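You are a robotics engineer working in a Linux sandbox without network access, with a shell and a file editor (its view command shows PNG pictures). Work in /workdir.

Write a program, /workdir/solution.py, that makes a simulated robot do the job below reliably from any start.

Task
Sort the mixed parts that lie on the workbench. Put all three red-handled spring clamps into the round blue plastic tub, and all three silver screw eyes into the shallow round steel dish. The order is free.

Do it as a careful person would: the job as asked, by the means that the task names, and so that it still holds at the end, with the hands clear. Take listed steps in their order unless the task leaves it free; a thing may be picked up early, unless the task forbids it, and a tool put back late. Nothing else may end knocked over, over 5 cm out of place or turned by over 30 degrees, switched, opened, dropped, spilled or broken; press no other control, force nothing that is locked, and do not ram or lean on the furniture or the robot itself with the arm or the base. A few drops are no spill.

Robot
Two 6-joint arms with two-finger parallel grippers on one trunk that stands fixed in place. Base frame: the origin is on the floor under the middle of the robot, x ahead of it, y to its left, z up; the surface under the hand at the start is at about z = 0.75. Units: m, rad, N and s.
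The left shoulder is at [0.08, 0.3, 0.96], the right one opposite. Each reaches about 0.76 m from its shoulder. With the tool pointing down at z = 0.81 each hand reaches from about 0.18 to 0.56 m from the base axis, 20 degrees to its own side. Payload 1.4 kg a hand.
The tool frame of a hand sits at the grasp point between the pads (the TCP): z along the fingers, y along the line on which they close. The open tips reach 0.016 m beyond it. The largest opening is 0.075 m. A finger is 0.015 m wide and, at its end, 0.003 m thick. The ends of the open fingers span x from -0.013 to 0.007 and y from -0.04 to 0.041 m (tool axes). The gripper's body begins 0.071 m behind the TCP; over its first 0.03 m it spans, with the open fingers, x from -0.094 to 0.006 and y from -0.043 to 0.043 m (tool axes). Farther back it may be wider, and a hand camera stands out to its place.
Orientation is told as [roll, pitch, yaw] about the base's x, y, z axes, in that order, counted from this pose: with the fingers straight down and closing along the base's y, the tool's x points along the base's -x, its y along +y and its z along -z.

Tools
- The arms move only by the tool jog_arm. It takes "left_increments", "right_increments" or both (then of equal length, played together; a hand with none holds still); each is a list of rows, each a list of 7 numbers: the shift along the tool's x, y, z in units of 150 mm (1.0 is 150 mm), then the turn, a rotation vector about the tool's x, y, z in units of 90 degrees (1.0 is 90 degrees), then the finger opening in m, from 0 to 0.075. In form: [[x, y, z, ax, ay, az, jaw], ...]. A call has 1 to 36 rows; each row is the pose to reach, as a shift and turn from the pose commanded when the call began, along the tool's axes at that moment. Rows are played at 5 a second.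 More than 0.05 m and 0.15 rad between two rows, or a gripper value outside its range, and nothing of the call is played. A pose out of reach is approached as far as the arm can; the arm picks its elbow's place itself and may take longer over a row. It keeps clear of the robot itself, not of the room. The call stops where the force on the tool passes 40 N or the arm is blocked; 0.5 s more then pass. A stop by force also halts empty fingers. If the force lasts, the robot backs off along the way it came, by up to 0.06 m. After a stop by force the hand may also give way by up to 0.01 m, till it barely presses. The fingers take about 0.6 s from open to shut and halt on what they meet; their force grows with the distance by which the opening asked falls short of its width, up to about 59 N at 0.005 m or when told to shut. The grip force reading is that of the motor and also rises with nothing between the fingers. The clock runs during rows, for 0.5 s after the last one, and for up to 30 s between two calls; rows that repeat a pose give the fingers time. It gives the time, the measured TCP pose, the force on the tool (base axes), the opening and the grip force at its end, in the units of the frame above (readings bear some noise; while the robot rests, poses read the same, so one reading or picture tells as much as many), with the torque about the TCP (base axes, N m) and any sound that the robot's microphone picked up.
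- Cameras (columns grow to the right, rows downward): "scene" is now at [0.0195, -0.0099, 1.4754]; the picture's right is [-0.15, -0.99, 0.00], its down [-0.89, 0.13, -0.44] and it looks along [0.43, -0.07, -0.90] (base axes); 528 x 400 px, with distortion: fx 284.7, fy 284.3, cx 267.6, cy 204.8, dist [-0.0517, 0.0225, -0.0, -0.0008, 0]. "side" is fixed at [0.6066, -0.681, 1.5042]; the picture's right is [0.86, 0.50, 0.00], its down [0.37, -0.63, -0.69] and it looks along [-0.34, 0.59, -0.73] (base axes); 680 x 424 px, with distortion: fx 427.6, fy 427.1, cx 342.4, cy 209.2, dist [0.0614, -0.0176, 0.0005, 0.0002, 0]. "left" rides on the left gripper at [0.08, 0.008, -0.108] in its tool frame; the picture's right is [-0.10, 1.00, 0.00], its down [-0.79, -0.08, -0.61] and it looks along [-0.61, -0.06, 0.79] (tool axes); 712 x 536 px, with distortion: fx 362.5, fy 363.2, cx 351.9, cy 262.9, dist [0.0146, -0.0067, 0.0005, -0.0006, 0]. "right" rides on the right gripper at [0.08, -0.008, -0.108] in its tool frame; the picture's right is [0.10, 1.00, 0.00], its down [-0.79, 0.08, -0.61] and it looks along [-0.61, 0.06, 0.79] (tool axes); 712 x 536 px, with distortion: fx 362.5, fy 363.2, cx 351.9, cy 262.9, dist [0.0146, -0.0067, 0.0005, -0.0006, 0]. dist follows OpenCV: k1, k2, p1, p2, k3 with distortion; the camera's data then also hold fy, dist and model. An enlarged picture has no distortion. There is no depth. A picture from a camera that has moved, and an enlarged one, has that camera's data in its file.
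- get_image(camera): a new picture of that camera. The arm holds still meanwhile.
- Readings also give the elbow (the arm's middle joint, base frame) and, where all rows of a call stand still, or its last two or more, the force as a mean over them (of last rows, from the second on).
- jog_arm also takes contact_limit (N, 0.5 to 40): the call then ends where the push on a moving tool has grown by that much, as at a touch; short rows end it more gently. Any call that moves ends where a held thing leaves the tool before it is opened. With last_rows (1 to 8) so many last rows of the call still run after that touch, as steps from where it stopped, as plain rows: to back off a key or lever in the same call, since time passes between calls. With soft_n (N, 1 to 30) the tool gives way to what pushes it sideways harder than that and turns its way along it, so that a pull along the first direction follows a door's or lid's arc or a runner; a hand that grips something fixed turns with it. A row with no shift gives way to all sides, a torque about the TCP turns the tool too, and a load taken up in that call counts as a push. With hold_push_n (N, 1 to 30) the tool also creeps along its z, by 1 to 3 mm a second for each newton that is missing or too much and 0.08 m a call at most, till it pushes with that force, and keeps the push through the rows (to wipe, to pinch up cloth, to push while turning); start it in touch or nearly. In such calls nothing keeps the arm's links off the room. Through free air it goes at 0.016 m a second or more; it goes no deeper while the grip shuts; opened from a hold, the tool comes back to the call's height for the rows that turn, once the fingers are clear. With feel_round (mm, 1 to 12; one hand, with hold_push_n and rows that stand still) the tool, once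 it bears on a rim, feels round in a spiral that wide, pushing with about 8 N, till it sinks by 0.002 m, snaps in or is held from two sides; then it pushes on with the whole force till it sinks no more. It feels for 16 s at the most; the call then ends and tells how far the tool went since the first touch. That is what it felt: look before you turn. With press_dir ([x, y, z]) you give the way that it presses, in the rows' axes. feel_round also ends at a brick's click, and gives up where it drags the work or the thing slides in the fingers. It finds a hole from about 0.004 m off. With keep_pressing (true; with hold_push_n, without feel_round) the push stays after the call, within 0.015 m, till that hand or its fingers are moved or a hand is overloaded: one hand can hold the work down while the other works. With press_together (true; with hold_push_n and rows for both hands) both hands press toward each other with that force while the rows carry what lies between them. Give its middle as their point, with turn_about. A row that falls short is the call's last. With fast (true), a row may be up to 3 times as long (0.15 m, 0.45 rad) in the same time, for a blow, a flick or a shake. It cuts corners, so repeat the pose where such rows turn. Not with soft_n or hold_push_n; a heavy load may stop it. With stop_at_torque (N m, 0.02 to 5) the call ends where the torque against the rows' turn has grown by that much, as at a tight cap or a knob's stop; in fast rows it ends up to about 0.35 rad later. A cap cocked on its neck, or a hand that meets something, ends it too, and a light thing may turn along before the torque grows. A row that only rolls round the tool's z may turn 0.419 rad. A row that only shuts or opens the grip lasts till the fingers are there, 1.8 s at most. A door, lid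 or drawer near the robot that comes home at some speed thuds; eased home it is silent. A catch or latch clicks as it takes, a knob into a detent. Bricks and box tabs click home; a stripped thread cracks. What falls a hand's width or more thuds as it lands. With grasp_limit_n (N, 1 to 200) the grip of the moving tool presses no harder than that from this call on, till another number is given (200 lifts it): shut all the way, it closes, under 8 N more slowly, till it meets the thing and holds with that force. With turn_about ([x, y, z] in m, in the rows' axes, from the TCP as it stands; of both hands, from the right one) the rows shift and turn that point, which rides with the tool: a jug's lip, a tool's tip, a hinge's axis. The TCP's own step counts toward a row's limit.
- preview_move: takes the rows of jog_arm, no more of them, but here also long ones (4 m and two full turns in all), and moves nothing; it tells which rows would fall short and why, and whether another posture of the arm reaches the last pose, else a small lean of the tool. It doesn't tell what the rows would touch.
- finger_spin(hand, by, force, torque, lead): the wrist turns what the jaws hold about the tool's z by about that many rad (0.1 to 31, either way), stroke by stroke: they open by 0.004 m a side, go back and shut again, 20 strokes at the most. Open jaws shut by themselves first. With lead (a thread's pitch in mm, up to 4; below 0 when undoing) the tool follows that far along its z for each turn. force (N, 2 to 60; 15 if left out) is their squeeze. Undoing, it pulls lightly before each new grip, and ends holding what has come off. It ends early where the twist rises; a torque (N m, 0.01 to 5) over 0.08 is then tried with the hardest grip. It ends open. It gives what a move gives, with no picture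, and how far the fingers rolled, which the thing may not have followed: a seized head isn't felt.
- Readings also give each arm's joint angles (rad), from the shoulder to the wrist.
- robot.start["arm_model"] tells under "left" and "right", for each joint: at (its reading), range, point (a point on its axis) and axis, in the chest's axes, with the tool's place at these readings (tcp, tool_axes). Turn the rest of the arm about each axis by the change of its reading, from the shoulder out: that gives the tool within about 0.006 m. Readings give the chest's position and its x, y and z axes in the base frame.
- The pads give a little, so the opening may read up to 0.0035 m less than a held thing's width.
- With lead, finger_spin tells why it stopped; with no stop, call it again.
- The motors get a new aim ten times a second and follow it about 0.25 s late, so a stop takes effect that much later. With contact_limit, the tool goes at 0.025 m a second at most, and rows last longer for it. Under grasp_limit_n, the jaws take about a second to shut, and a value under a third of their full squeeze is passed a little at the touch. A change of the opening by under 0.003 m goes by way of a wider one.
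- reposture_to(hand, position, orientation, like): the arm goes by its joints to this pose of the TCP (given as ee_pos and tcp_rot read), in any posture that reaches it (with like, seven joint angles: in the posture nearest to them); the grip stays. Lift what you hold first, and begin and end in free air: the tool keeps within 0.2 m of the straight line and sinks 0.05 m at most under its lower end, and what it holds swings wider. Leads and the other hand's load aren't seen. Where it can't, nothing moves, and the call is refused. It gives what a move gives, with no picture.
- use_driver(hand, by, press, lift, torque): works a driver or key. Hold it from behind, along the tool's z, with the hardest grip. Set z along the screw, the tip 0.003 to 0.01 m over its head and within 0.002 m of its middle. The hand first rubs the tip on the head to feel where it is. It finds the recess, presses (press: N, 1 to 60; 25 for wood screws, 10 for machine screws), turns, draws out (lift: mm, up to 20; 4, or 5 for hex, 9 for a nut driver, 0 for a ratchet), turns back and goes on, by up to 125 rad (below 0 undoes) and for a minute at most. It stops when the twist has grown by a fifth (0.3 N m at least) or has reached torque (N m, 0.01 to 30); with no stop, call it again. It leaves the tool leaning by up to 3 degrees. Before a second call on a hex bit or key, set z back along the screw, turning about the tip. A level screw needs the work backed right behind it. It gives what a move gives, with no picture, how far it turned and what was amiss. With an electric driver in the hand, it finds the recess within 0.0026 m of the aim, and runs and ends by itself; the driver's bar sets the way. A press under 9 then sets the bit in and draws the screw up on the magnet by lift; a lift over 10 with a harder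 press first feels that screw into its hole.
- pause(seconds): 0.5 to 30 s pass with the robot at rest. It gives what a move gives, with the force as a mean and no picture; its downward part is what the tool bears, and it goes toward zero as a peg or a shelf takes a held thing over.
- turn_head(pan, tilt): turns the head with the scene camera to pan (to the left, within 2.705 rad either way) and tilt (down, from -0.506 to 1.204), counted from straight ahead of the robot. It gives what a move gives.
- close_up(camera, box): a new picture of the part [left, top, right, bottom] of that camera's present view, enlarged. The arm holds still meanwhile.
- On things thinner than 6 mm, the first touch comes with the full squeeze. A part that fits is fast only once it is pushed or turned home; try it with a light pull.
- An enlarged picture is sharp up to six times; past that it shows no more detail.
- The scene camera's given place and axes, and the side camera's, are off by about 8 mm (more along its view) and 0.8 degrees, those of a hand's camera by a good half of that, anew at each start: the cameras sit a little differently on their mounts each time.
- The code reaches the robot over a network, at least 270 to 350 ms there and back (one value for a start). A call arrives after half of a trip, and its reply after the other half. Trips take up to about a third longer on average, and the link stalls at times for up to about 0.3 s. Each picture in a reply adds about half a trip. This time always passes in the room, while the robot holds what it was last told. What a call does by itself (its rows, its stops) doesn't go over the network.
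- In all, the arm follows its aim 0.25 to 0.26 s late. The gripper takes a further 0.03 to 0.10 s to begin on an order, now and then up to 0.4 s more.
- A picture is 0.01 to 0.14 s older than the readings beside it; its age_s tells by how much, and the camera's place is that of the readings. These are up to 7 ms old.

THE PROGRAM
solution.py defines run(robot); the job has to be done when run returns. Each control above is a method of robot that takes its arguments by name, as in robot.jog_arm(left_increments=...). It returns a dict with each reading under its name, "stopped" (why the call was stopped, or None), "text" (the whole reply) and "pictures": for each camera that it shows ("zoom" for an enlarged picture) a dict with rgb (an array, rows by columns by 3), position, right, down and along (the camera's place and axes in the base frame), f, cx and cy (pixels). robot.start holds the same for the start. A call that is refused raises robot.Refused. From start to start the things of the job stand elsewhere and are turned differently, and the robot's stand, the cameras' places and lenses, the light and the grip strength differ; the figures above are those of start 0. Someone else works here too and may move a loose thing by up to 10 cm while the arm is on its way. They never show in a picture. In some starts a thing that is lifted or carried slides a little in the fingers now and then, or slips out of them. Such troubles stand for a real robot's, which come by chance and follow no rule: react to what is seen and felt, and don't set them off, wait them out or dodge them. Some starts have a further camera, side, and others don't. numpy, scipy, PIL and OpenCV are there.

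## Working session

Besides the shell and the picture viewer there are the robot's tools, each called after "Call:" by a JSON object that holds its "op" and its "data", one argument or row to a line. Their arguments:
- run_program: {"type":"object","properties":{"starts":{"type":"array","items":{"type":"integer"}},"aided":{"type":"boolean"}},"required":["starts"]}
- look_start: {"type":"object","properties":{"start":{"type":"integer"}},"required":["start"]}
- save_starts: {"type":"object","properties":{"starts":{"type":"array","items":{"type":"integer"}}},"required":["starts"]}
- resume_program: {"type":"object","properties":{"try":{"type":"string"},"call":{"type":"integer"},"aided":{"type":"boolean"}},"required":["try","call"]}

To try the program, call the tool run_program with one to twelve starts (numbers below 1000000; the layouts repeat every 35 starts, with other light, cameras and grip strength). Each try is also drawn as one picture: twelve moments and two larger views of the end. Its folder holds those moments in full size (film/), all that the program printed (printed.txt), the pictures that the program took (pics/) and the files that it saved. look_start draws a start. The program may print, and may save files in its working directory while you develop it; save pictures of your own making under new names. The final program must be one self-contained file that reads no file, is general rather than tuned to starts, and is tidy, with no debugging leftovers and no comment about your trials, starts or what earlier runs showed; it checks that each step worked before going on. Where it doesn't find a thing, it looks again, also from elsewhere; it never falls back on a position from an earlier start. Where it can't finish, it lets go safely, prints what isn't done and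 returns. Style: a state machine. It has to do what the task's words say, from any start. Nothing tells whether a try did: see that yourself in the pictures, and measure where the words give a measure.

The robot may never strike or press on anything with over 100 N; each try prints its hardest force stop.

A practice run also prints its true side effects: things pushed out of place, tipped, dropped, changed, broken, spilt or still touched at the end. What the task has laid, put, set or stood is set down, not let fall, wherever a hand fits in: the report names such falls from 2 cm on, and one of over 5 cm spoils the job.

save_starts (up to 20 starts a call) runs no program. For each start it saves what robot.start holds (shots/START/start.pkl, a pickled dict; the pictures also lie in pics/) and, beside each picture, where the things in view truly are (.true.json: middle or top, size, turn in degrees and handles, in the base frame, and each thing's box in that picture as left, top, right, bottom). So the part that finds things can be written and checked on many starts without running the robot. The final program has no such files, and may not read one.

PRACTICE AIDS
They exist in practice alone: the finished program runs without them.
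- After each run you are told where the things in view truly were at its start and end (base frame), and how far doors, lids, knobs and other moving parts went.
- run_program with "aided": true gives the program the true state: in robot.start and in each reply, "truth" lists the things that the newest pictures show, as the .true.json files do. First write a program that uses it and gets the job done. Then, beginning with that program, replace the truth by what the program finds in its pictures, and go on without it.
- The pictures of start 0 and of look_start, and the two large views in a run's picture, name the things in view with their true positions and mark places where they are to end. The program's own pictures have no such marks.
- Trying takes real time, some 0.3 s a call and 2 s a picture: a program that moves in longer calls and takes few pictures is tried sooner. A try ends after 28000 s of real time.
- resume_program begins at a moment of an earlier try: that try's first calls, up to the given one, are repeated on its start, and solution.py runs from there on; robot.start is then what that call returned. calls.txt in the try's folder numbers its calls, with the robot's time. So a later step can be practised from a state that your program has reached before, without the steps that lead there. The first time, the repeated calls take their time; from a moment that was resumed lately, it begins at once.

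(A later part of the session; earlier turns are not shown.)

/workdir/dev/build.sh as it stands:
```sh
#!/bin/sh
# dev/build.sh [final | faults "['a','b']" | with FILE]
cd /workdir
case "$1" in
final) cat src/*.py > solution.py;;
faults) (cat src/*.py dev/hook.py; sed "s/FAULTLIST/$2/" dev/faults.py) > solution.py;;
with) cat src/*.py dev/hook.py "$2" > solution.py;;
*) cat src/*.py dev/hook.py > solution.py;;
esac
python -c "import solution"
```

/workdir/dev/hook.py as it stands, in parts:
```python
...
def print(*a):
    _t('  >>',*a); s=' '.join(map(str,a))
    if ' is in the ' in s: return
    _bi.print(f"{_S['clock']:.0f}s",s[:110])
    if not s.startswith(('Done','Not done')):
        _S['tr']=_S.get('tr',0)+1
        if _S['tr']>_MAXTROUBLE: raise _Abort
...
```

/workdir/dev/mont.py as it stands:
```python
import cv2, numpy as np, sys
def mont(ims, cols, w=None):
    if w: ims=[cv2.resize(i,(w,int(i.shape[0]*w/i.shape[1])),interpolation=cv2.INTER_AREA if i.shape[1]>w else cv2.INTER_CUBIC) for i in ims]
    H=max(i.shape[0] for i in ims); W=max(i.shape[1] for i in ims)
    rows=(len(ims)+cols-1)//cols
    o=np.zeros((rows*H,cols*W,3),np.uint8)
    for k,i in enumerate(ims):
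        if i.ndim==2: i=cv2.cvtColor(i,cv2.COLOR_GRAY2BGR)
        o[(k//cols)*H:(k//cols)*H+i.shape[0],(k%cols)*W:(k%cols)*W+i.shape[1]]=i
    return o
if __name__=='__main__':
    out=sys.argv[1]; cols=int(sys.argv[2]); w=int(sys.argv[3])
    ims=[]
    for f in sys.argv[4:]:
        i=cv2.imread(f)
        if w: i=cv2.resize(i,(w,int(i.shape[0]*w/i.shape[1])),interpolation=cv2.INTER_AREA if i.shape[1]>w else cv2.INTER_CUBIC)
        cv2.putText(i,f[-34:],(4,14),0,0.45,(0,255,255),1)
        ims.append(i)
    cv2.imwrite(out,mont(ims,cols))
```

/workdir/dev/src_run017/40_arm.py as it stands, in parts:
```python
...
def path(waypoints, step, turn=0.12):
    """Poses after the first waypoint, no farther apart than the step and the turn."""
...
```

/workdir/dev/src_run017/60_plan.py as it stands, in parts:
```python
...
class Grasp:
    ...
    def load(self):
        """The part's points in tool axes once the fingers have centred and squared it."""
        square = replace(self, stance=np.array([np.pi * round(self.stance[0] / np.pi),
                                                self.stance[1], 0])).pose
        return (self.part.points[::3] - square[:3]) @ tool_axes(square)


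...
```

View /workdir/dev/m1.png

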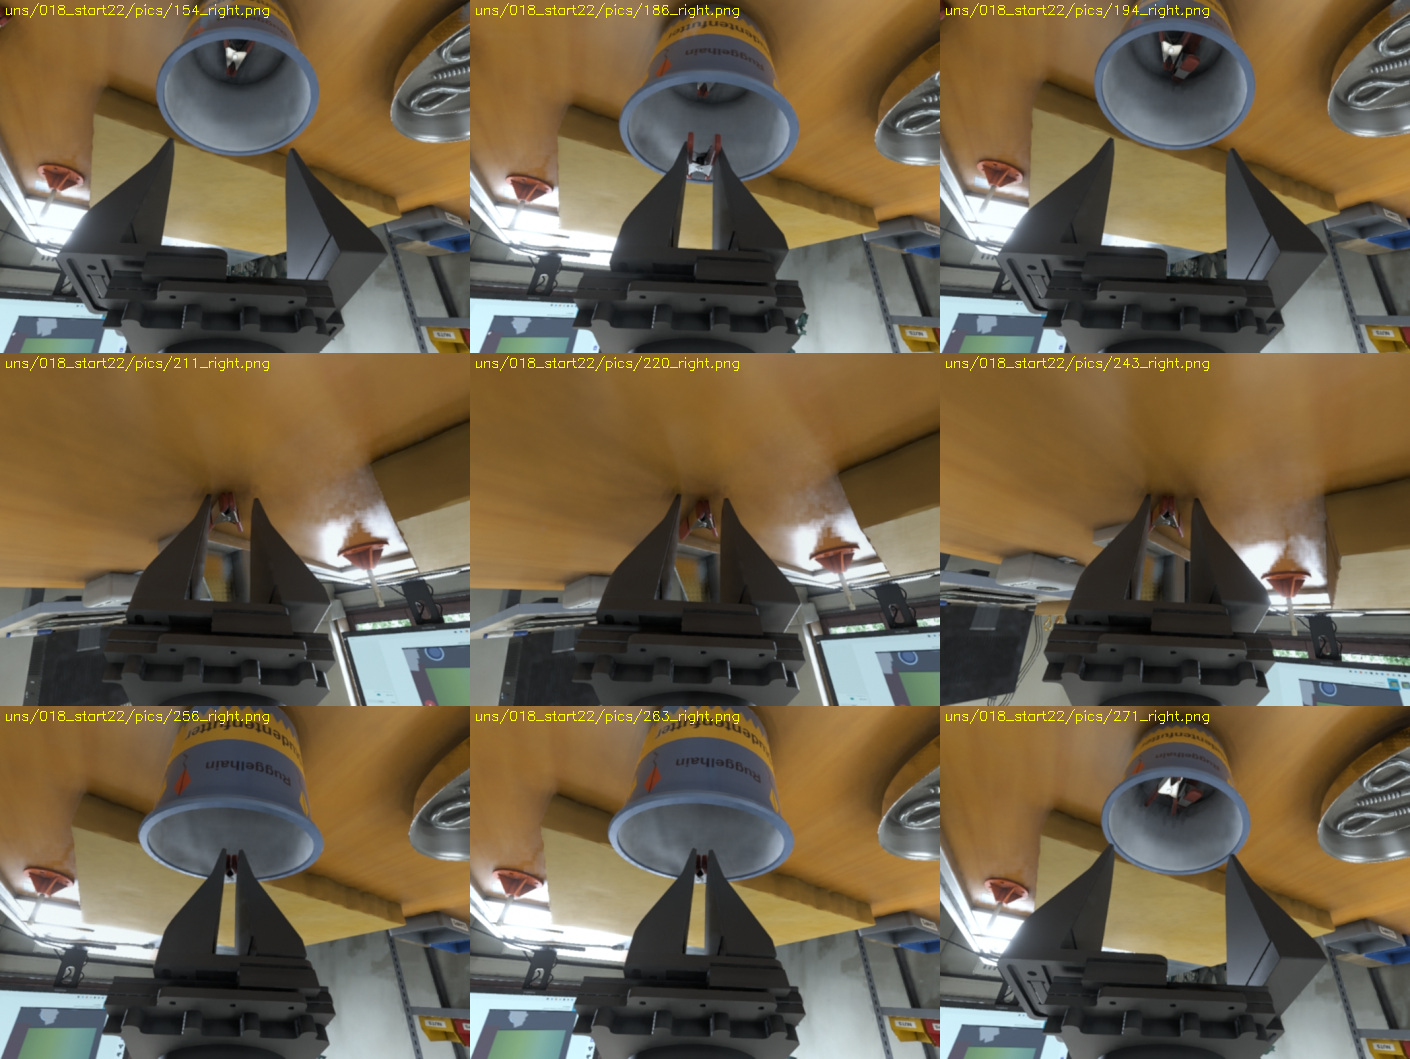

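```bash
cd /workdir; for s in 27 26 24; do echo == $s; ls runs/018_start$s/pics/*.png | xargs -n1 basename | tail -42 | sed 's/.png//' | tr '\n' ' '; echo; done; cat dev/hook.py
```

```text
== 27
179_left 181_left 184_left 191_left 195_zoom 196_zoom 197_zoom 201_right 203_right 206_right 209_right 213_right 220_zoom 221_zoom 222_zoom 227_right 229_right 231_right 234_right 239_right 246_zoom 247_zoom 248_zoom 253_right 255_right 257_right 260_right 265_right 273_zoom 274_zoom 275_zoom 280_right 282_right 284_right 287_right 294_right 296_right 298_right 305_right 308_zoom 309_zoom 310_zoom 
== 26
167_zoom 168_zoom 173_left 175_left 177_left 181_left 185_left 187_left 189_left 197_left 200_zoom 201_zoom 202_zoom 207_right 209_right 211_right 215_right 219_right 221_right 223_right 231_right 234_zoom 235_zoom 236_zoom 241_right 243_right 245_right 248_right 253_right 259_right 261_right 263_right 267_right 269_right 271_right 276_right 278_right 280_right 288_right 291_zoom 292_zoom 293_zoom 
== 24
130_left 132_left 134_left 138_left 143_left 145_left 147_left 155_left 159_zoom 160_zoom 161_zoom 166_left 168_left 170_left 174_left 178_left 183_left 185_left 187_left 195_left 198_zoom 199_zoom 200_zoom 205_right 207_right 209_right 213_right 217_right 226_zoom 227_zoom 228_zoom 232_right 235_right 237_right 240_right 245_right 247_right 249_right 256_right 260_zoom 261_zoom 262_zoom 


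# ==== development harness ====
import pickle as _pickle, traceback as _tb, time as _time, builtins as _bi
_LOG=[]; _TR=[]; _S={'clock':0,'state':'','pic':-1,'n':0}
def _f(a,k=1000): return '['+' '.join(f'{x*k:.0f}' for x in np.ravel(a))+']'
def _p(p): return _f(p[:3])+'/'+' '.join(f'{x:.2f}' for x in p[3:])
def _t(*a): _TR.append(' '.join(map(str,a)))
class _Abort(BaseException): pass
_MAXTROUBLE=5
def print(*a):
    _t('  >>',*a); s=' '.join(map(str,a))
    if ' is in the ' in s: return
    _bi.print(f"{_S['clock']:.0f}s",s[:110])
    if not s.startswith(('Done','Not done')):
        _S['tr']=_S.get('tr',0)+1
        if _S['tr']>_MAXTROUBLE: raise _Abort
def _pack(r):
    r={k:v for k,v in r.items() if k!='text' or len(v)<0}
    if r.get('pictures'):
        r['pictures']={c:{**p,'rgb':cv2.imencode('.jpg',p['rgb'][...,::-1],[cv2.IMWRITE_JPEG_QUALITY,96,cv2.IMWRITE_JPEG_SAMPLING_FACTOR,cv2.IMWRITE_JPEG_SAMPLING_FACTOR_444])[1]} for c,p in r['pictures'].items()}
    return r
_STD={'stopped','text','clock','chest position','chest axes','head pan, tilt','truth','pictures','taken'}
class _Proxy:
    def __init__(s,r): s._r=r; s.start=r.start; s.Refused=r.Refused
    def __getattr__(s,name):
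        def call(**k):
            _S['n']+=1
            if _S['clock']>1200: raise _Abort
            try: r=getattr(s._r,name)(**k)
            except s.Refused as e: _t('  REFUSED',name,e,k); raise
            _S['clock']=r.get('clock',_S['clock'])
            _LOG.append(('call',_S['n'],_S['state'],name,k,_pack(r)))
            if r.get('pictures'): _S['pic']=len(_LOG)-1
            extra={a:b for a,b in r.items() if a not in _STD and not a.startswith(('left_','right_','stopped')) and 'f, cx' not in a and 'joints allow' not in a}
            h=k.get('hand') or ('left' if 'left_increments' in k else 'right')
            if name in('jog_arm','reposture_to','pause'):
                ax=Rotation.from_euler("xyz",r[h+'_tcp_rot']).as_matrix()@TOOL_DOWN
                o={a:b for a,b in k.items() if not a.endswith(('increments','dir')) and name=='jog_arm'}
                _t(f"  {_S['n']} {_S['clock']:.1f} {name[:3]} {h[0]} n{len(k.get(h+'_increments',[]))}",_p(pose_of(np.array(r[h+'_ee_pos']),ax)),'F',_f(r[h+'_ft_force'],1),f"w{r[h+'_gripper_width']*1000:.1f}",o or '',str(r['stopped'] or '')[:70],extra or '')
            elif name!='close_up' or k['camera']!='scene': _t(f"  {_S['n']} {name}",k.get('camera',''),f"log#{len(_LOG)-1}",str(extra or '')[:200])
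            return r
        return call
def _wrap(name,show,keep=None):
    f=globals()[name]
    def g(*a,**k):
        t=_time.time(); r=f(*a,**k); _t('    ',name,show(r,*a),f'{_time.time()-t:.1f}s')
        if keep: _LOG.append((name,_S['pic'],a[0].origin.copy(),a[0].axes.copy(),keep(r,*a)))
        return r
    globals()[name]=g
def _sp(p): return f"{p.kind.name[-5:]}{'U' if p.shape is not p.kind.shapes[0] else ''}{_f(p.xy)}y{p.yaw:.2f} s{p.score:.2f}"
_wrap('find_parts',lambda r,*a:' '.join(map(_sp,r)),lambda r,*a:[(p.points,p.score) for p in r])
_wrap('track_part',lambda r,*a:r and _sp(r),lambda r,*a:[(r.points,r.score)] if r else [])
_wrap('find_vessel',lambda r,v,V,*a:(V.name,None if r is None else _f(r)),lambda r,v,V,*a:(V.name,V.radius,r))
_wrap('plan_grasp',lambda r,s,a,p,*_:(a.hand[0],_sp(p),r and ('h%d'%[h is r.hold for h in p.shape.holds].index(True),_p(r.pose),r.stance.round(2).tolist(),r.opening,float(round(r.cost,2)))))
_wrap('plan_release',lambda r,*a:r and (_p(r.pose),float(round(r.cost,2))))
_fr=fit_rim
def fit_rim(v,V,xy):
    r=_fr(v,V,xy)
    if _S['state']=='enter': _t('     fit_rim',_f(xy),None if r is None else _f(r))
    return r
def _wrapstate(name):
    f0=getattr(Sorter,name)
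    def f(self):
        try: return f0(self)
        except Exception as e:
            if not isinstance(e,(Stopped,self.robot.Refused)): _t(_tb.format_exc()); _bi.print(_tb.format_exc()[-500:])
            raise
    def g(self):
        _S['state']=name; a=self.arm
        _t(f"== {name} t={_S['clock']:.0f}",f"{a.hand} pose {_p(a.pose)} aim {_p(a.aim)} herr {a.height_error*1000:.1f}" if a else '')
        return f(self)
    setattr(Sorter,name,g)
for _s in State:
    if hasattr(Sorter,_s.name.lower()): _wrapstate(_s.name.lower())
_run=run
def run(robot):
    _LOG.append(('start',_pack(robot.start))); t=_time.time()
    import threading,os,ctypes
    me=threading.get_ident()
    dog=threading.Timer(2000,lambda:ctypes.pythonapi.PyThreadState_SetAsyncExc(ctypes.c_ulong(me),ctypes.py_object(_Abort))); dog.daemon=True; dog.start()
    try: _run(_Proxy(robot))
    except _Abort: _bi.print('aborted by the harness')
    except Exception: _t(_tb.format_exc()); _bi.print(_tb.format_exc()[-900:])
    finally:
        dog.cancel()
        _bi.print(f"clock {_S['clock']:.0f} real {_time.time()-t:.0f} calls {_S['n']}")
        open('trace.txt','w').write('\n'.join(_TR)+'\n'); _pickle.dump(_LOG,open('log.pkl','wb'))
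```

```bash
cd /workdir; rm -f dev/m1.png; P=runs/018_start27/pics; Q=runs/018_start26/pics; R=runs/018_start24/pics; python3 dev/mont.py dev/m1.png 4 400 $P/201_right.png $P/213_right.png $P/239_right.png $P/265_right.png $P/287_right.png $Q/253_right.png $Q/263_right.png $Q/271_right.png $Q/280_right.png $Q/288_right.png $R/217_right.png $R/240_right.png; ls dev/m1.png
```

```text
dev/m1.png
```

View /workdir/dev/m1.png

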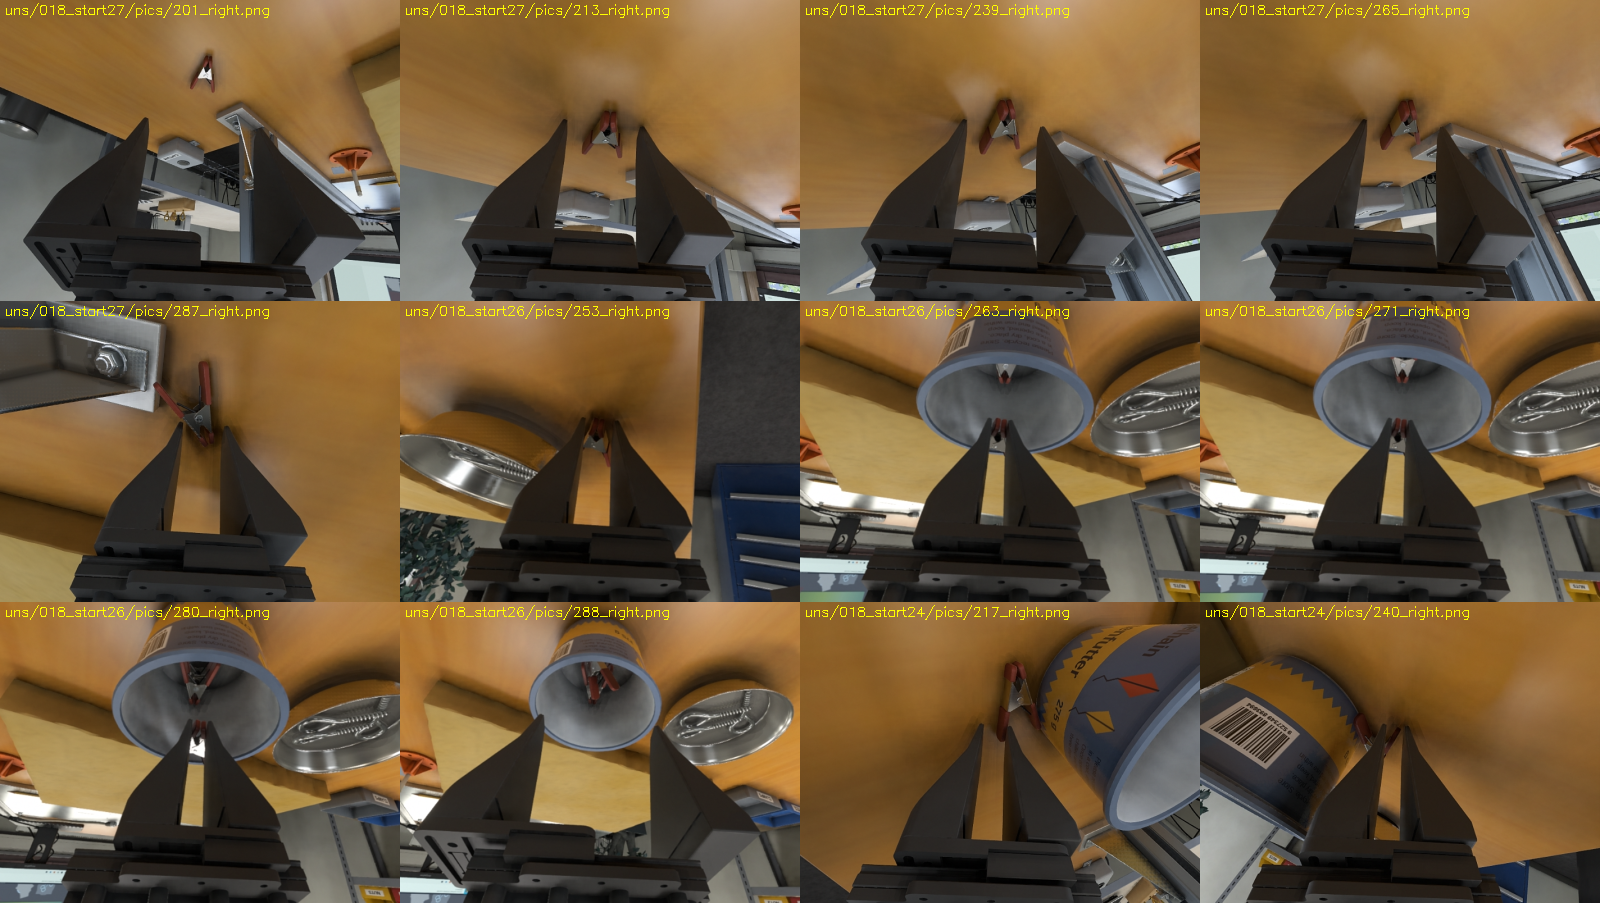

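```bash
cd /workdir; cp -r src dev/src_run018; dev/build.sh; cat dev/x_grip.py
```

```text
# ==== experiment: which stances squirt the clamp ====
_MAXTROUBLE=999
def _pivot(t):
    y=np.radians(t['yaw']); return np.array(t['centre'][:2])+turned(np.array([.0045,-.0078]),y),y
def _exp(robot):
    s=Sorter(robot); rng=np.random.default_rng(int(robot.start['left_ee_pos'][0]*1e4)); out=open('grips.txt','w')
    s.survey(); arm=s.arms[0]; s.bring_out(arm); sc=s.scene; fresh=False
    while _S['clock']<1100:
        try:
            if fresh: s.survey(); s.surveys=0; sc=s.scene; s.bring_out(arm); fresh=False
            clamps=[p for p in sc.parts if p.kind is CLAMP and p.score>.45 and p.shape is CLAMP.shapes[0] and p.z==BENCH_Z and sc.lookup(sc.to_edge,p.xy)>.045]
            if not clamps: break
            part=clamps[rng.integers(len(clamps))]
            for _ in range(60):
                hold=replace(part.shape.holds[0],xy=(rng.choice([-.003,-.009]),0))
                st=np.array([rng.choice([0,np.pi])+rng.choice([0,.25,-.25,.5,-.5]),rng.choice([-.3,-.1,.1,.34,.55]),0])
                g=Grasp(arm,part,hold,st,.05); P=np.array([g.pose,g.look])
                if min(sc.room(P,hand_cloud(.05)).min(),sc.wrist_room(arm,P).min())>.025 and cheapest(arm,np.zeros(1),P[:1],P[1:]) is not None and abs(g.pose[3]-arm.kinematics.bearing(part.xy))<1.9: break
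            else: continue
            arm.opening=.05; s.travel(g.look); seen=s.find_again(arm.look(),part,.075)
            if not seen: fresh=True; continue
            sc.parts=[seen[0] if p is part else p for p in sc.parts]; part=seen[0]
            s.grasp=replace(g,part=part); s.repeats=9; s.setbacks=[]
            if s.descend() is not State.GRIP: fresh=True; continue
            p=s.grasp.part; rel=turned(arm.pose[:2]-p.xy,-p.yaw)
            T0=[_pivot(t) for t in _LOG[_S['pic']][5]['truth'] if t['name']=='spring clamp']; t0=min(T0,key=lambda t:distance(t[0],p.xy))
            slow=rng.random()<.5
            if slow:
                rows=arm.rows([arm.aim]*8); key=next(iter(rows))
                for r,w in zip(rows[key],(.034,.030,.026,.022,.018,.014,.010,0)): r[6]=w
                arm.opening=0; arm.read(robot.jog_arm(**rows))
            else: arm.set_fingers(0)
            w=arm.width; view=arm.look(); T1=[_pivot(t) for t in _LOG[_S['pic']][5]['truth'] if t['name']=='spring clamp']
            t1=min(T1,key=lambda t:distance(t[0],t0[0])) if T1 else (t0[0]+1,0); d=turned(t1[0]-t0[0],-t0[1])
            out.write(f"{int(abs(st[0])>2)} {wrap(arm.pose[3]-p.yaw-np.pi*(abs(st[0])>2)):.2f} {st[1]:.2f} {int(slow)} {rel[0]*1000:.1f} {rel[1]*1000:.1f} {w*1000:.1f} {d[0]*1000:.1f} {d[1]*1000:.1f} {_S['n']}\n"); out.flush()
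            if w>.002:
                rows=arm.rows([arm.aim]*5); key=next(iter(rows))
                for r,x in zip(rows[key],(.018,.022,.026,.032,.05)): r[6]=x
                arm.opening=.05; arm.read(robot.jog_arm(**rows))
            else: arm.set_fingers(.05)
            arm.rise()
            if np.linalg.norm(d)>.025: fresh=True
        except Stopped as e: _bi.print('stopped',e); arm.rise(); fresh=True
_run=_exp
```

Call:
{"op": "run_program", "data": {
  "starts": [22,24,26,27],
  "aided": true
}}

```text
start 22: the program ran to its end; ended at 383 s after 216 calls; force stops 0; side effects: none; picture: runs/019_start22/film.png
truly, at the start (base frame, m): spring clamp middle [0.362, -0.171, 0.756], turned -9.0 degrees; nut tub middle [0.473, -0.149, 0.792], turned -77.0 degrees; spring clamp middle [0.556, -0.35, 0.756], turned 135.0 degrees; spring clamp middle [0.481, -0.273, 0.756], turned -27.0 degrees; screw eye middle [0.447, 0.394, 0.753], turned 140.0 degrees; steel parts dish middle [0.376, 0.04, 0.771], turned 156.0 degrees; screw eye middle [0.331, 0.2, 0.753], turned -94.0 degrees; screw eye middle [0.463, 0.29, 0.753], turned -61.0 degrees; clamp lever middle [0.36, -0.187, 0.756], turned to -0.0 degrees (shut 0.0, open 27.0); clamp lever middle [0.475, -0.288, 0.756], turned to -0.0 degrees (shut 0.0, open 27.0)
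truly, at the end (base frame, m): spring clamp middle [0.48, -0.136, 0.772], turned 19.0 degrees; nut tub middle [0.47, -0.148, 0.792], turned -79.0 degrees; spring clamp middle [0.485, -0.155, 0.784], turned -163.0 degrees; spring clamp middle [0.472, -0.137, 0.76], turned 16.0 degrees; screw eye middle [0.359, 0.025, 0.767], turned 135.0 degrees; steel parts dish middle [0.376, 0.04, 0.771], turned 156.0 degrees; screw eye middle [0.399, 0.058, 0.767], turned 151.0 degrees; screw eye middle [0.378, 0.039, 0.767], turned -39.0 degrees
truly, parts that move: clamp lever turns from 0 (shut) to 27 (open) degrees: -0 at the start, -0 to -0 on the way, -0 at the end; clamp lever turns from 0 (shut) to 27 (open) degrees: -0 at the start, -0 to -0 on the way, -0 at the end; clamp lever turns from 0 (shut) to 27 (open) degrees: -0 at the start, -0 to -0 on the way, -0 at the end; clamp lever turns from 0 (shut) to 27 (open) degrees: -0 at the start, -0 to -0 on the way, -0 at the end; capture button slides from 0 (shut) to 2 (open) mm: -0 at the start, -0 to -0 on the way, -0 at the end; clamp lever turns from 0 (shut) to 27 (open) degrees: 27 at the start, 27 to 27 on the way, 27 at the end; clamp lever turns from 0 (shut) to 27 (open) degrees: 27 at the start, 27 to 27 on the way, 27 at the end; clamp lever turns from 0 (shut) to 27 (open) degrees: 27 at the start, 27 to 27 on the way, 27 at the end
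358s The tub isn't where it was a moment ago
382s Done: the spring clamps are in the tub
382s Done: the screw eyes are in the dish
clock 382 real 744 calls 216

start 24: the program ran to its end; ended at 365 s after 205 calls; force stops 0; side effects: none; picture: runs/019_start24/film.png
truly, at the start (base frame, m): spring clamp middle [0.444, -0.253, 0.756], turned 93.0 degrees; nut tub middle [0.523, -0.266, 0.792], turned -179.0 degrees; spring clamp middle [0.372, -0.445, 0.756], turned 140.0 degrees; spring clamp middle [0.316, -0.344, 0.756], turned 155.0 degrees; screw eye middle [0.441, 0.256, 0.753], turned 180.0 degrees; steel parts dish middle [0.468, -0.023, 0.771], turned -94.0 degrees; screw eye middle [0.333, -0.102, 0.753], turned 170.0 degrees; screw eye middle [0.396, 0.101, 0.753], turned -15.0 degrees; clamp lever middle [0.322, -0.329, 0.756], turned to -0.0 degrees (shut 0.0, open 27.0); clamp lever middle [0.459, -0.252, 0.756], turned to -0.0 degrees (shut 0.0, open 27.0); clamp lever middle [0.382, -0.432, 0.756], turned to -0.0 degrees (shut 0.0, open 27.0); clamp tray middle [0.612, 0.31, 0.766], turned -90.0 degrees; eye tray middle [0.612, 0.465, 0.766], turned -90.0 degrees
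truly, at the end (base frame, m): spring clamp middle [0.507, -0.253, 0.783], turned 166.0 degrees; nut tub middle [0.52, -0.26, 0.792], turned -174.0 degrees; spring clamp middle [0.531, -0.264, 0.772], turned -168.0 degrees; spring clamp middle [0.534, -0.268, 0.76], turned -174.0 degrees; screw eye middle [0.478, -0.033, 0.77], turned 142.0 degrees; steel parts dish middle [0.468, -0.023, 0.771], turned -94.0 degrees; screw eye middle [0.452, -0.003, 0.767], turned -136.0 degrees; screw eye middle [0.45, -0.047, 0.769], turned -36.0 degrees
truly, parts that move: clamp lever turns from 0 (shut) to 27 (open) degrees: -0 at the start, -0 to -0 on the way, -0 at the end; clamp lever turns from 0 (shut) to 27 (open) degrees: -0 at the start, -0 to -0 on the way, -0 at the end; clamp lever turns from 0 (shut) to 27 (open) degrees: -0 at the start, -0 to -0 on the way, -0 at the end; clamp lever turns from 0 (shut) to 27 (open) degrees: 27 at the start, 27 to 27 on the way, 27 at the end; clamp lever turns from 0 (shut) to 27 (open) degrees: 27 at the start, 27 to 27 on the way, 27 at the end; clamp lever turns from 0 (shut) to 27 (open) degrees: 27 at the start, 27 to 27 on the way, 27 at the end; capture button slides from 0 (shut) to 2 (open) mm: -0 at the start, -0 to -0 on the way, -0 at the end; clamp lever turns from 0 (shut) to 27 (open) degrees: 27 at the start, 27 to 27 on the way, 27 at the end
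363s Done: the spring clamps are in the tub
363s Done: the screw eyes are in the dish
clock 363 real 704 calls 205

start 26: the program ran to its end; ended at 418 s after 238 calls; force stops 0; side effects: none; picture: runs/019_start26/film.png
truly, at the start (base frame, m): spring clamp middle [0.349, -0.171, 0.756], turned 32.0 degrees; nut tub middle [0.483, -0.137, 0.792], turned -169.0 degrees; spring clamp middle [0.472, -0.252, 0.756], turned 15.0 degrees; spring clamp middle [0.367, -0.273, 0.756], turned 155.0 degrees; screw eye middle [0.53, 0.202, 0.753], turned 107.0 degrees; steel parts dish middle [0.456, 0.036, 0.771], turned -89.0 degrees; screw eye middle [0.327, -0.017, 0.753], turned -86.0 degrees; screw eye middle [0.369, 0.232, 0.753], turned 105.0 degrees; clamp lever middle [0.358, -0.184, 0.756], turned to -0.0 degrees (shut 0.0, open 27.0); clamp lever middle [0.373, -0.258, 0.756], turned to -0.0 degrees (shut 0.0, open 27.0); clamp lever middle [0.477, -0.267, 0.756], turned to -0.0 degrees (shut 0.0, open 27.0)
truly, at the end (base frame, m): spring clamp middle [0.488, -0.126, 0.76], turned 20.0 degrees; nut tub middle [0.484, -0.137, 0.792], turned -170.0 degrees; spring clamp middle [0.472, -0.126, 0.78], turned 165.0 degrees; spring clamp middle [0.491, -0.122, 0.772], turned -164.0 degrees; screw eye middle [0.464, 0.04, 0.772], turned 150.0 degrees; steel parts dish middle [0.455, 0.041, 0.771], turned -83.0 degrees; screw eye middle [0.424, 0.04, 0.767], turned -79.0 degrees; screw eye middle [0.445, 0.026, 0.771], turned 147.0 degrees
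truly, parts that move: clamp lever turns from 0 (shut) to 27 (open) degrees: -0 at the start, -0 to -0 on the way, -0 at the end; clamp lever turns from 0 (shut) to 27 (open) degrees: -0 at the start, -0 to -0 on the way, -0 at the end; clamp lever turns from 0 (shut) to 27 (open) degrees: -0 at the start, -0 to -0 on the way, -0 at the end; clamp lever turns from 0 (shut) to 27 (open) degrees: -0 at the start, -0 to -0 on the way, -0 at the end; clamp lever turns from 0 (shut) to 27 (open) degrees: 27 at the start, 27 to 27 on the way, 27 at the end; clamp lever turns from 0 (shut) to 27 (open) degrees: 27 at the start, 27 to 27 on the way, 27 at the end; clamp lever turns from 0 (shut) to 27 (open) degrees: 27 at the start, 27 to 27 on the way, 27 at the end; clamp lever turns from 0 (shut) to 27 (open) degrees: 27 at the start, 27 to 27 on the way, 27 at the end
416s Done: the spring clamps are in the tub
416s Done: the screw eyes are in the dish
clock 416 real 802 calls 238

start 27: the program ran to its end; ended at 366 s after 212 calls; force stops 0; side effects: none; picture: runs/019_start27/film.png
truly, at the start (base frame, m): spring clamp middle [0.349, -0.158, 0.756], turned 126.0 degrees; nut tub middle [0.478, -0.109, 0.792], turned -105.0 degrees; spring clamp middle [0.482, -0.386, 0.756], turned 128.0 degrees; spring clamp middle [0.326, -0.248, 0.756], turned -149.0 degrees; screw eye middle [0.483, 0.372, 0.753], turned -83.0 degrees; steel parts dish middle [0.505, 0.122, 0.771], turned -88.0 degrees; screw eye middle [0.324, 0.051, 0.753], turned -125.0 degrees; screw eye middle [0.375, 0.313, 0.753], turned -144.0 degrees; clamp lever middle [0.362, -0.148, 0.756], turned to -0.0 degrees (shut 0.0, open 27.0); clamp lever middle [0.317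, -0.235, 0.756], turned to -0.0 degrees (shut 0.0, open 27.0); clamp lever middle [0.494, -0.375, 0.756], turned to -0.0 degrees (shut 0.0, open 27.0)
truly, at the end (base frame, m): spring clamp middle [0.498, -0.093, 0.772], turned -149.0 degrees; nut tub middle [0.482, -0.092, 0.792], turned -106.0 degrees; spring clamp middle [0.494, -0.099, 0.783], turned -147.0 degrees; spring clamp middle [0.497, -0.096, 0.76], turned -160.0 degrees; screw eye middle [0.508, 0.118, 0.771], turned -22.0 degrees; steel parts dish middle [0.505, 0.122, 0.771], turned -88.0 degrees; screw eye middle [0.499, 0.149, 0.767], turned -138.0 degrees; screw eye middle [0.496, 0.1, 0.767], turned 155.0 degrees
truly, parts that move: clamp lever turns from 0 (shut) to 27 (open) degrees: -0 at the start, -0 to -0 on the way, -0 at the end; clamp lever turns from 0 (shut) to 27 (open) degrees: -0 at the start, -0 to -0 on the way, -0 at the end; clamp lever turns from 0 (shut) to 27 (open) degrees: -0 at the start, -0 to -0 on the way, -0 at the end; capture button slides from 0 (shut) to 2 (open) mm: -0 at the start, -0 to -0 on the way, -0 at the end; clamp lever turns from 0 (shut) to 27 (open) degrees: -0 at the start, -0 to -0 on the way, -0 at the end; clamp lever turns from 0 (shut) to 27 (open) degrees: 27 at the start, 27 to 27 on the way, 27 at the end; clamp lever turns from 0 (shut) to 27 (open) degrees: 27 at the start, 27 to 27 on the way, 27 at the end; clamp lever turns from 0 (shut) to 27 (open) degrees: 27 at the start, 27 to 27 on the way, 27 at the end
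340s Trouble in LOWER: the hand fell short of its goal
365s Done: the spring clamps are in the tub
365s Done: the screw eyes are in the dish
clock 365 real 702 calls 212
```

```bash
cd /workdir; dev/build.sh final; cat > dev/last.sh <<'E'
#!/bin/sh
# dev/last.sh RUN N : trace from the Nth-last approach on, without planning noise
f=runs/$1/trace.txt; n=$(grep -n "== choose" $f | tail -$(($2+1)) | head -1 | cut -d: -f1)
tail -n +$n $f | awk '/== survey/{c++} c<'$2'' | grep -v "find_vessel ('dish'\|preview_move\|get_image" | cut -c1-170
E
chmod +x dev/last.sh; dev/last.sh 019_start27 1; echo; dev/last.sh 019_start22 1 | head -48
```

```text
== choose t=292 left pose [129 549 980]/1.30 0.00 0.00 aim [130 550 980]/1.30 0.00 0.00 herr -0.3
     plan_grasp ('r', 'clamp[488 -376]y2.26 s0.58', ('h0', '[490 -379 750]/-0.88 0.46 0.00', [3.14, 0.46, 0.0], 0.05, 0.73)) 0.2s
     plan_release ('[501 -92 782]/0.44 0.46 0.00', 3.7) 0.2s
== approach t=292 left pose [129 549 980]/1.30 0.00 0.00 aim [130 550 980]/1.30 0.00 0.00 herr -0.3
  169 298.6 rep r n0 [322 -300 940]/-0.00 0.09 0.00 F [4 -1 1] w74.8   
  171 301.9 jog r n11 [446 -331 876]/-0.88 0.45 -0.00 F [-7 -1 0] w74.8   
     find_parts clamp[488 -374]y2.22 s0.72 0.3s
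     find_vessel ('tub', None) 0.0s
     plan_grasp ('r', 'clamp[488 -374]y2.22 s0.72', ('h0', '[490 -376 750]/-0.92 0.46 0.00', [3.14, 0.46, 0.0], 0.05, 0.76)) 0.2s
== descend t=302 right pose [445 -330 874]/-0.88 0.45 -0.00 aim [451 -331 875]/-0.88 0.46 0.00 herr 1.2
  173 304.4 jog r n1 [451 -326 877]/-0.92 0.46 0.00 F [-4 -1 0] w49.7   
     find_vessel ('tub', None) 0.0s
  175 308.3 jog r n12 [487 -375 784]/-0.93 0.46 -0.00 F [-5 0 2] w49.7   
     track_part clamp[486 -378]y2.21 s0.80 0.0s
  177 310.0 jog r n2 [491 -381 784]/-0.93 0.46 0.00 F [-5 1 1] w49.7   
  178 314.6 jog r n19 [496 -382 753]/-0.93 0.47 0.01 F [-0 2 8] w49.3 {'hold_push_n': 4}  
     track_part clamp[482 -374]y2.21 s0.58 0.0s
  180 317.4 jog r n7 [496 -383 786]/-0.93 0.48 0.01 F [-0 0 2] w49.5   
  181 318.8 jog r n3 [482 -379 776]/-0.93 0.45 -0.01 F [5 -0 -2] w49.5   
  182 322.6 jog r n15 [484 -379 753]/-0.93 0.46 0.00 F [-1 0 7] w49.4 {'hold_push_n': 4}  
     track_part clamp[481 -373]y2.22 s0.63 0.0s
== grip t=323 right pose [483 -378 750]/-0.93 0.46 0.00 aim [481 -378 740]/-0.93 0.45 -0.00 herr 2.9
  184 324.6 jog r n2 [488 -379 753]/-0.93 0.47 0.02 F [-4 1 5] w13.9   
  185 327.2 jog r n9 [443 -325 867]/-0.92 0.44 -0.01 F [0 -0 -2] w13.9   
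== carry t=327 right pose [443 -325 864]/-0.92 0.44 -0.01 aim [446 -325 875]/-0.93 0.46 0.00 herr 2.9
     plan_release ('[501 -89 782]/0.45 0.46 0.00', 3.7) 0.3s
  186 330.7 jog r n12 [501 -91 876]/0.44 0.47 0.00 F [-6 -3 0] w13.8   
     find_vessel ('tub', '[485 -95 830]') 0.0s
     plan_release ('[499 -88 782]/0.45 0.46 0.00', 3.7) 0.2s
== enter t=331 right pose [501 -91 874]/0.43 0.46 0.00 aim [501 -89 876]/0.45 0.46 0.00 herr 2.1
  188 332.8 jog r n3 [484 -96 868]/0.45 0.44 -0.00 F [6 2 0] w13.8   
     fit_rim [485 -95] [483 -96 832]
  190 335.4 jog r n6 [490 -94 837]/0.45 0.48 -0.00 F [1 0 3] w13.5   
     fit_rim [483 -96] [485 -95 831]
== lower t=335 right pose [491 -93 835]/0.45 0.47 -0.00 aim [485 -95 829]/0.45 0.46 0.00 herr 2.5
  192 338.3 jog r n8 [506 -84 814]/0.45 0.52 0.00 F [0 0 5] w13.3   
  193 340.5 jog r n7 [510 -82 808]/0.45 0.53 0.00 F [-1 -0 12] w13.2   
  >> Trouble in LOWER: the hand fell short of its goal
== recover t=340 right pose [510 -82 805]/0.45 0.53 0.00 aim [476 -98 760]/0.45 0.38 -0.00 herr 2.5
  194 342.7 jog r n7 [474 -100 870]/0.45 0.36 0.00 F [0 0 -2] w12.9   
== carry t=343 right pose [474 -100 868]/0.45 0.36 0.00 aim [476 -98 880]/0.45 0.38 -0.00 herr 2.5
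     plan_release ('[499 -88 782]/0.45 0.46 0.00', 3.7) 0.2s
  195 344.1 jog r n1 [497 -90 878]/0.45 0.46 0.00 F [-2 -1 0] w12.8   
     find_vessel ('tub', '[475 -96 830]') 0.0s
     plan_release ('[490 -89 782]/0.46 0.46 0.00', 3.7) 0.2s
== enter t=344 right pose [497 -90 876]/0.45 0.46 0.00 aim [499 -88 876]/0.45 0.46 0.00 herr 1.6
  197 346.5 jog r n4 [476 -98 868]/0.45 0.44 0.00 F [6 3 0] w12.8   
     fit_rim [475 -96] [474 -97 832]
  199 349.0 jog r n6 [477 -97 833]/0.45 0.46 0.00 F [-4 -4 2] w12.6   
     fit_rim [474 -97] [473 -98 831]
== lower t=349 right pose [477 -97 831]/0.45 0.46 0.00 aim [475 -96 829]/0.46 0.46 0.00 herr 2.0
  201 351.8 jog r n7 [484 -91 797]/0.46 0.48 0.00 F [0 0 1] w12.5   
  202 353.2 jog r n3 [482 -93 788]/0.46 0.47 0.00 F [-0 0 2] w12.5   
== let_go t=353 right pose [482 -93 786]/0.46 0.47 0.00 aim [477 -96 781]/0.46 0.44 -0.00 herr 2.0
  203 354.6 jog r n2 [482 -93 788]/0.46 0.46 -0.00 F [-2 -0 1] w33.3   
  204 356.6 jog r n6 [474 -98 870]/0.46 0.42 0.00 F [-1 -0 -2] w33.6   
  205 358.0 jog r n2 [475 -97 871]/0.46 0.43 0.00 F [1 1 -2] w0.1   
  206 359.8 jog r n2 [475 -97 873]/0.46 0.43 0.00 F [2 0 -1] w74.9   
     find_vessel ('tub', '[484 -88 833]') 0.1s
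  >> spring clamp 3 is in the tub

== choose t=301 right pose [130 -550 979]/-1.31 0.01 -0.00 aim [130 -550 980]/-1.30 0.00 0.00 herr -5.8
     plan_grasp ('r', 'clamp[561 -360]y2.37 s0.66', ('h1', '[550 -348 752]/-0.77 0.46 0.15', [3.14, 0.46, 0.15], 0.028, 3.02)) 0.7s
     plan_release ('[469 -158 782]/0.33 0.34 0.00', 3.77) 0.2s
== approach t=301 right pose [130 -550 979]/-1.31 0.01 -0.00 aim [130 -550 980]/-1.30 0.00 0.00 herr -5.8
  169 307.7 rep r n0 [321 -300 933]/0.01 0.10 0.00 F [4 -1 2] w74.5   
  171 311.0 jog r n11 [489 -320 870]/-0.77 0.45 0.15 F [-8 -1 -1] w74.5   
     find_parts clamp[553 -341]y2.31 s0.73 0.3s
     find_vessel ('tub', None) 0.0s
     plan_grasp ('r', 'clamp[553 -341]y2.31 s0.73', ('h1', '[542 -329 752]/-0.83 0.46 0.15', [3.14, 0.46, 0.15], 0.028, 3.34)) 0.7s
== descend t=311 right pose [489 -319 875]/-0.77 0.45 0.15 aim [493 -319 875]/-0.77 0.46 0.15 herr -5.8
  173 314.2 jog r n1 [488 -296 868]/-0.82 0.46 0.15 F [3 0 0] w27.4   
     find_vessel ('tub', None) 0.0s
  175 318.1 jog r n12 [539 -327 779]/-0.83 0.46 0.15 F [-5 2 1] w27.4   
     track_part clamp[559 -342]y2.31 s0.70 0.0s
  177 320.1 jog r n3 [552 -331 780]/-0.83 0.47 0.16 F [-6 0 1] w27.4   
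  178 324.8 jog r n19 [555 -332 749]/-0.83 0.47 0.16 F [-4 0 6] w27.4 {'hold_push_n': 4}  
     track_part clamp[556 -337]y2.32 s0.42 0.0s
  180 327.4 jog r n6 [557 -333 783]/-0.83 0.48 0.17 F [0 0 2] w27.4   
  181 328.8 jog r n3 [541 -329 770]/-0.82 0.45 0.14 F [4 -0 -1] w27.4   
  182 332.7 jog r n15 [545 -329 749]/-0.82 0.46 0.15 F [-2 0 6] w27.4 {'hold_push_n': 4}  
     track_part clamp[554 -335]y2.31 s0.54 0.0s
  184 335.3 jog r n6 [546 -329 782]/-0.82 0.47 0.16 F [1 -0 3] w27.4   
  185 336.6 jog r n2 [544 -324 780]/-0.82 0.46 0.15 F [4 -0 -1] w27.4   
  186 341.0 jog r n18 [544 -324 749]/-0.82 0.46 0.15 F [-3 -1 8] w27.4 {'hold_push_n': 4}  
     track_part clamp[553 -334]y2.31 s0.54 0.0s
== grip t=341 right pose [544 -323 752]/-0.82 0.46 0.15 aim [540 -322 742]/-0.83 0.45 0.14 herr -3.0
  188 342.8 jog r n2 [545 -324 748]/-0.82 0.47 0.16 F [-2 0 5] w15.6   
  189 345.2 jog r n8 [545 -324 748]/-0.82 0.47 0.16 F [-3 -0 7] w15.6 {'hold_push_n': 4}  
  190 346.7 jog r n2 [546 -325 748]/-0.82 0.47 0.15 F [-4 -0 6] w6.2   
  191 349.3 jog r n9 [489 -290 861]/-0.84 0.45 0.15 F [6 -0 -0] w6.2   
== carry t=349 right pose [489 -290 864]/-0.84 0.45 0.15 aim [487 -289 875]/-0.83 0.46 0.15 herr -3.0
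     plan_release ('[461 -139 782]/0.38 0.34 0.00', 3.77) 0.2s
  192 353.0 jog r n13 [460 -143 866]/0.37 0.35 -0.00 F [-4 -1 -2] w6.1   
     find_vessel ('tub', '[475 -147 827]') 0.0s
     plan_release ('[472 -149 782]/0.35 0.34 0.00', 3.77) 0.2s
== enter t=353 right pose [461 -143 873]/0.37 0.35 -0.00 aim [461 -139 879]/0.38 0.34 0.00 herr -7.2
  194 355.2 jog r n3 [473 -147 861]/0.35 0.34 -0.00 F [-4 -1 0] w6.1   
     fit_rim [475 -147] [477 -149 831]
  196 357.8 jog r n6 [490 -140 831]/0.36 0.41 0.00 F [0 2 4] w6.4   
     fit_rim [477 -149] None
  >> The tub isn't where it was a moment ago
  198 360.0 jog r n4 [471 -148 857]/0.35 0.32 0.00 F [-0 1 -3] w6.4   
== carry t=360 right pose [471 -148 864]/0.35 0.32 0.00 aim [475 -147 880]/0.35 0.34 0.00 herr -7.2
     plan_release ('[472 -149 782]/0.35 0.34 0.00', 3.77) 0.3s
  199 361.3 jog r n1 [470 -148 855]/0.35 0.33 0.00 F [6 2 1] w6.4   
     find_vessel ('tub', '[476 -149 832]') 0.0s
     plan_release ('[473 -150 782]/0.35 0.34 0.00', 3.77) 0.2s
== enter t=361 right pose [471 -148 862]/0.35 0.33 -0.00 aim [472 -149 874]/0.35 0.34 0.00 herr -6.3
```

```bash
cd /workdir; rm -f dev/m1.png; cat > dev/show.py <<'E'
# dev/show.py COLS WIDTH RUN:CALL ... -> m1.png with truth printed
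import sys,pickle,cv2,numpy as np
sys.path.insert(0,'dev'); from mont import mont
ims=[];L={}
for a in sys.argv[3:]:
    r,c=a.split(':'); L.setdefault(r,pickle.load(open(f'runs/{r}/log.pkl','rb')))
    e=next(e for e in L[r] if e[0]=='call' and e[1]>=int(c) and e[5].get('pictures'))
    p=next(iter(e[5]['pictures'].values())); im=cv2.imdecode(p['rgb'],1)
    im=im[0:400,110:610].copy() if im.shape[1]==712 else im
    cv2.putText(im,f'{r}:{e[1]} {e[2]}',(4,16),0,.6,(0,255,255),2); ims.append(im)
    print(r,e[1],e[2],'; '.join(f"{t['name'][-5:]} {np.round(np.array(t['centre'])*1000).astype(int).tolist()} y{t['yaw']:.0f}" for t in e[5].get('truth',[]) if t['name'] in('spring clamp','nut tub')))
cv2.imwrite('dev/m1.png',mont(ims,int(sys.argv[1]),int(sys.argv[2])))
E
python3 dev/show.py 3 450 019_start27:183 019_start27:189 019_start27:191 019_start27:196 019_start22:195 019_start22:197
```

```text
019_start27 183 descend clamp [497, -102, 772] y-152; t tub [482, -102, 792] y-100; clamp [482, -386, 756] y128; clamp [496, -105, 760] y-154
019_start27 189 enter clamp [497, -102, 772] y-152; t tub [482, -102, 792] y-100; clamp [502, -100, 869] y-154; clamp [496, -105, 760] y-154
019_start27 191 enter clamp [498, -100, 772] y-154; t tub [483, -100, 793] y-101; clamp [508, -96, 840] y-154; clamp [496, -104, 761] y-156
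019_start27 196 carry clamp [488, -101, 772] y-144; t tub [472, -102, 792] y-101; clamp [516, -90, 883] y-153; clamp [487, -105, 760] y-155
019_start22 195 enter clamp [482, -133, 772] y24; t tub [474, -145, 792] y-75; clamp [502, -138, 865] y-154; clamp [474, -135, 760] y20
019_start22 197 enter clamp [486, -131, 777] y24; t tub [481, -141, 799] y-76; clamp [519, -131, 839] y-154; clamp [476, -134, 766] y20
```

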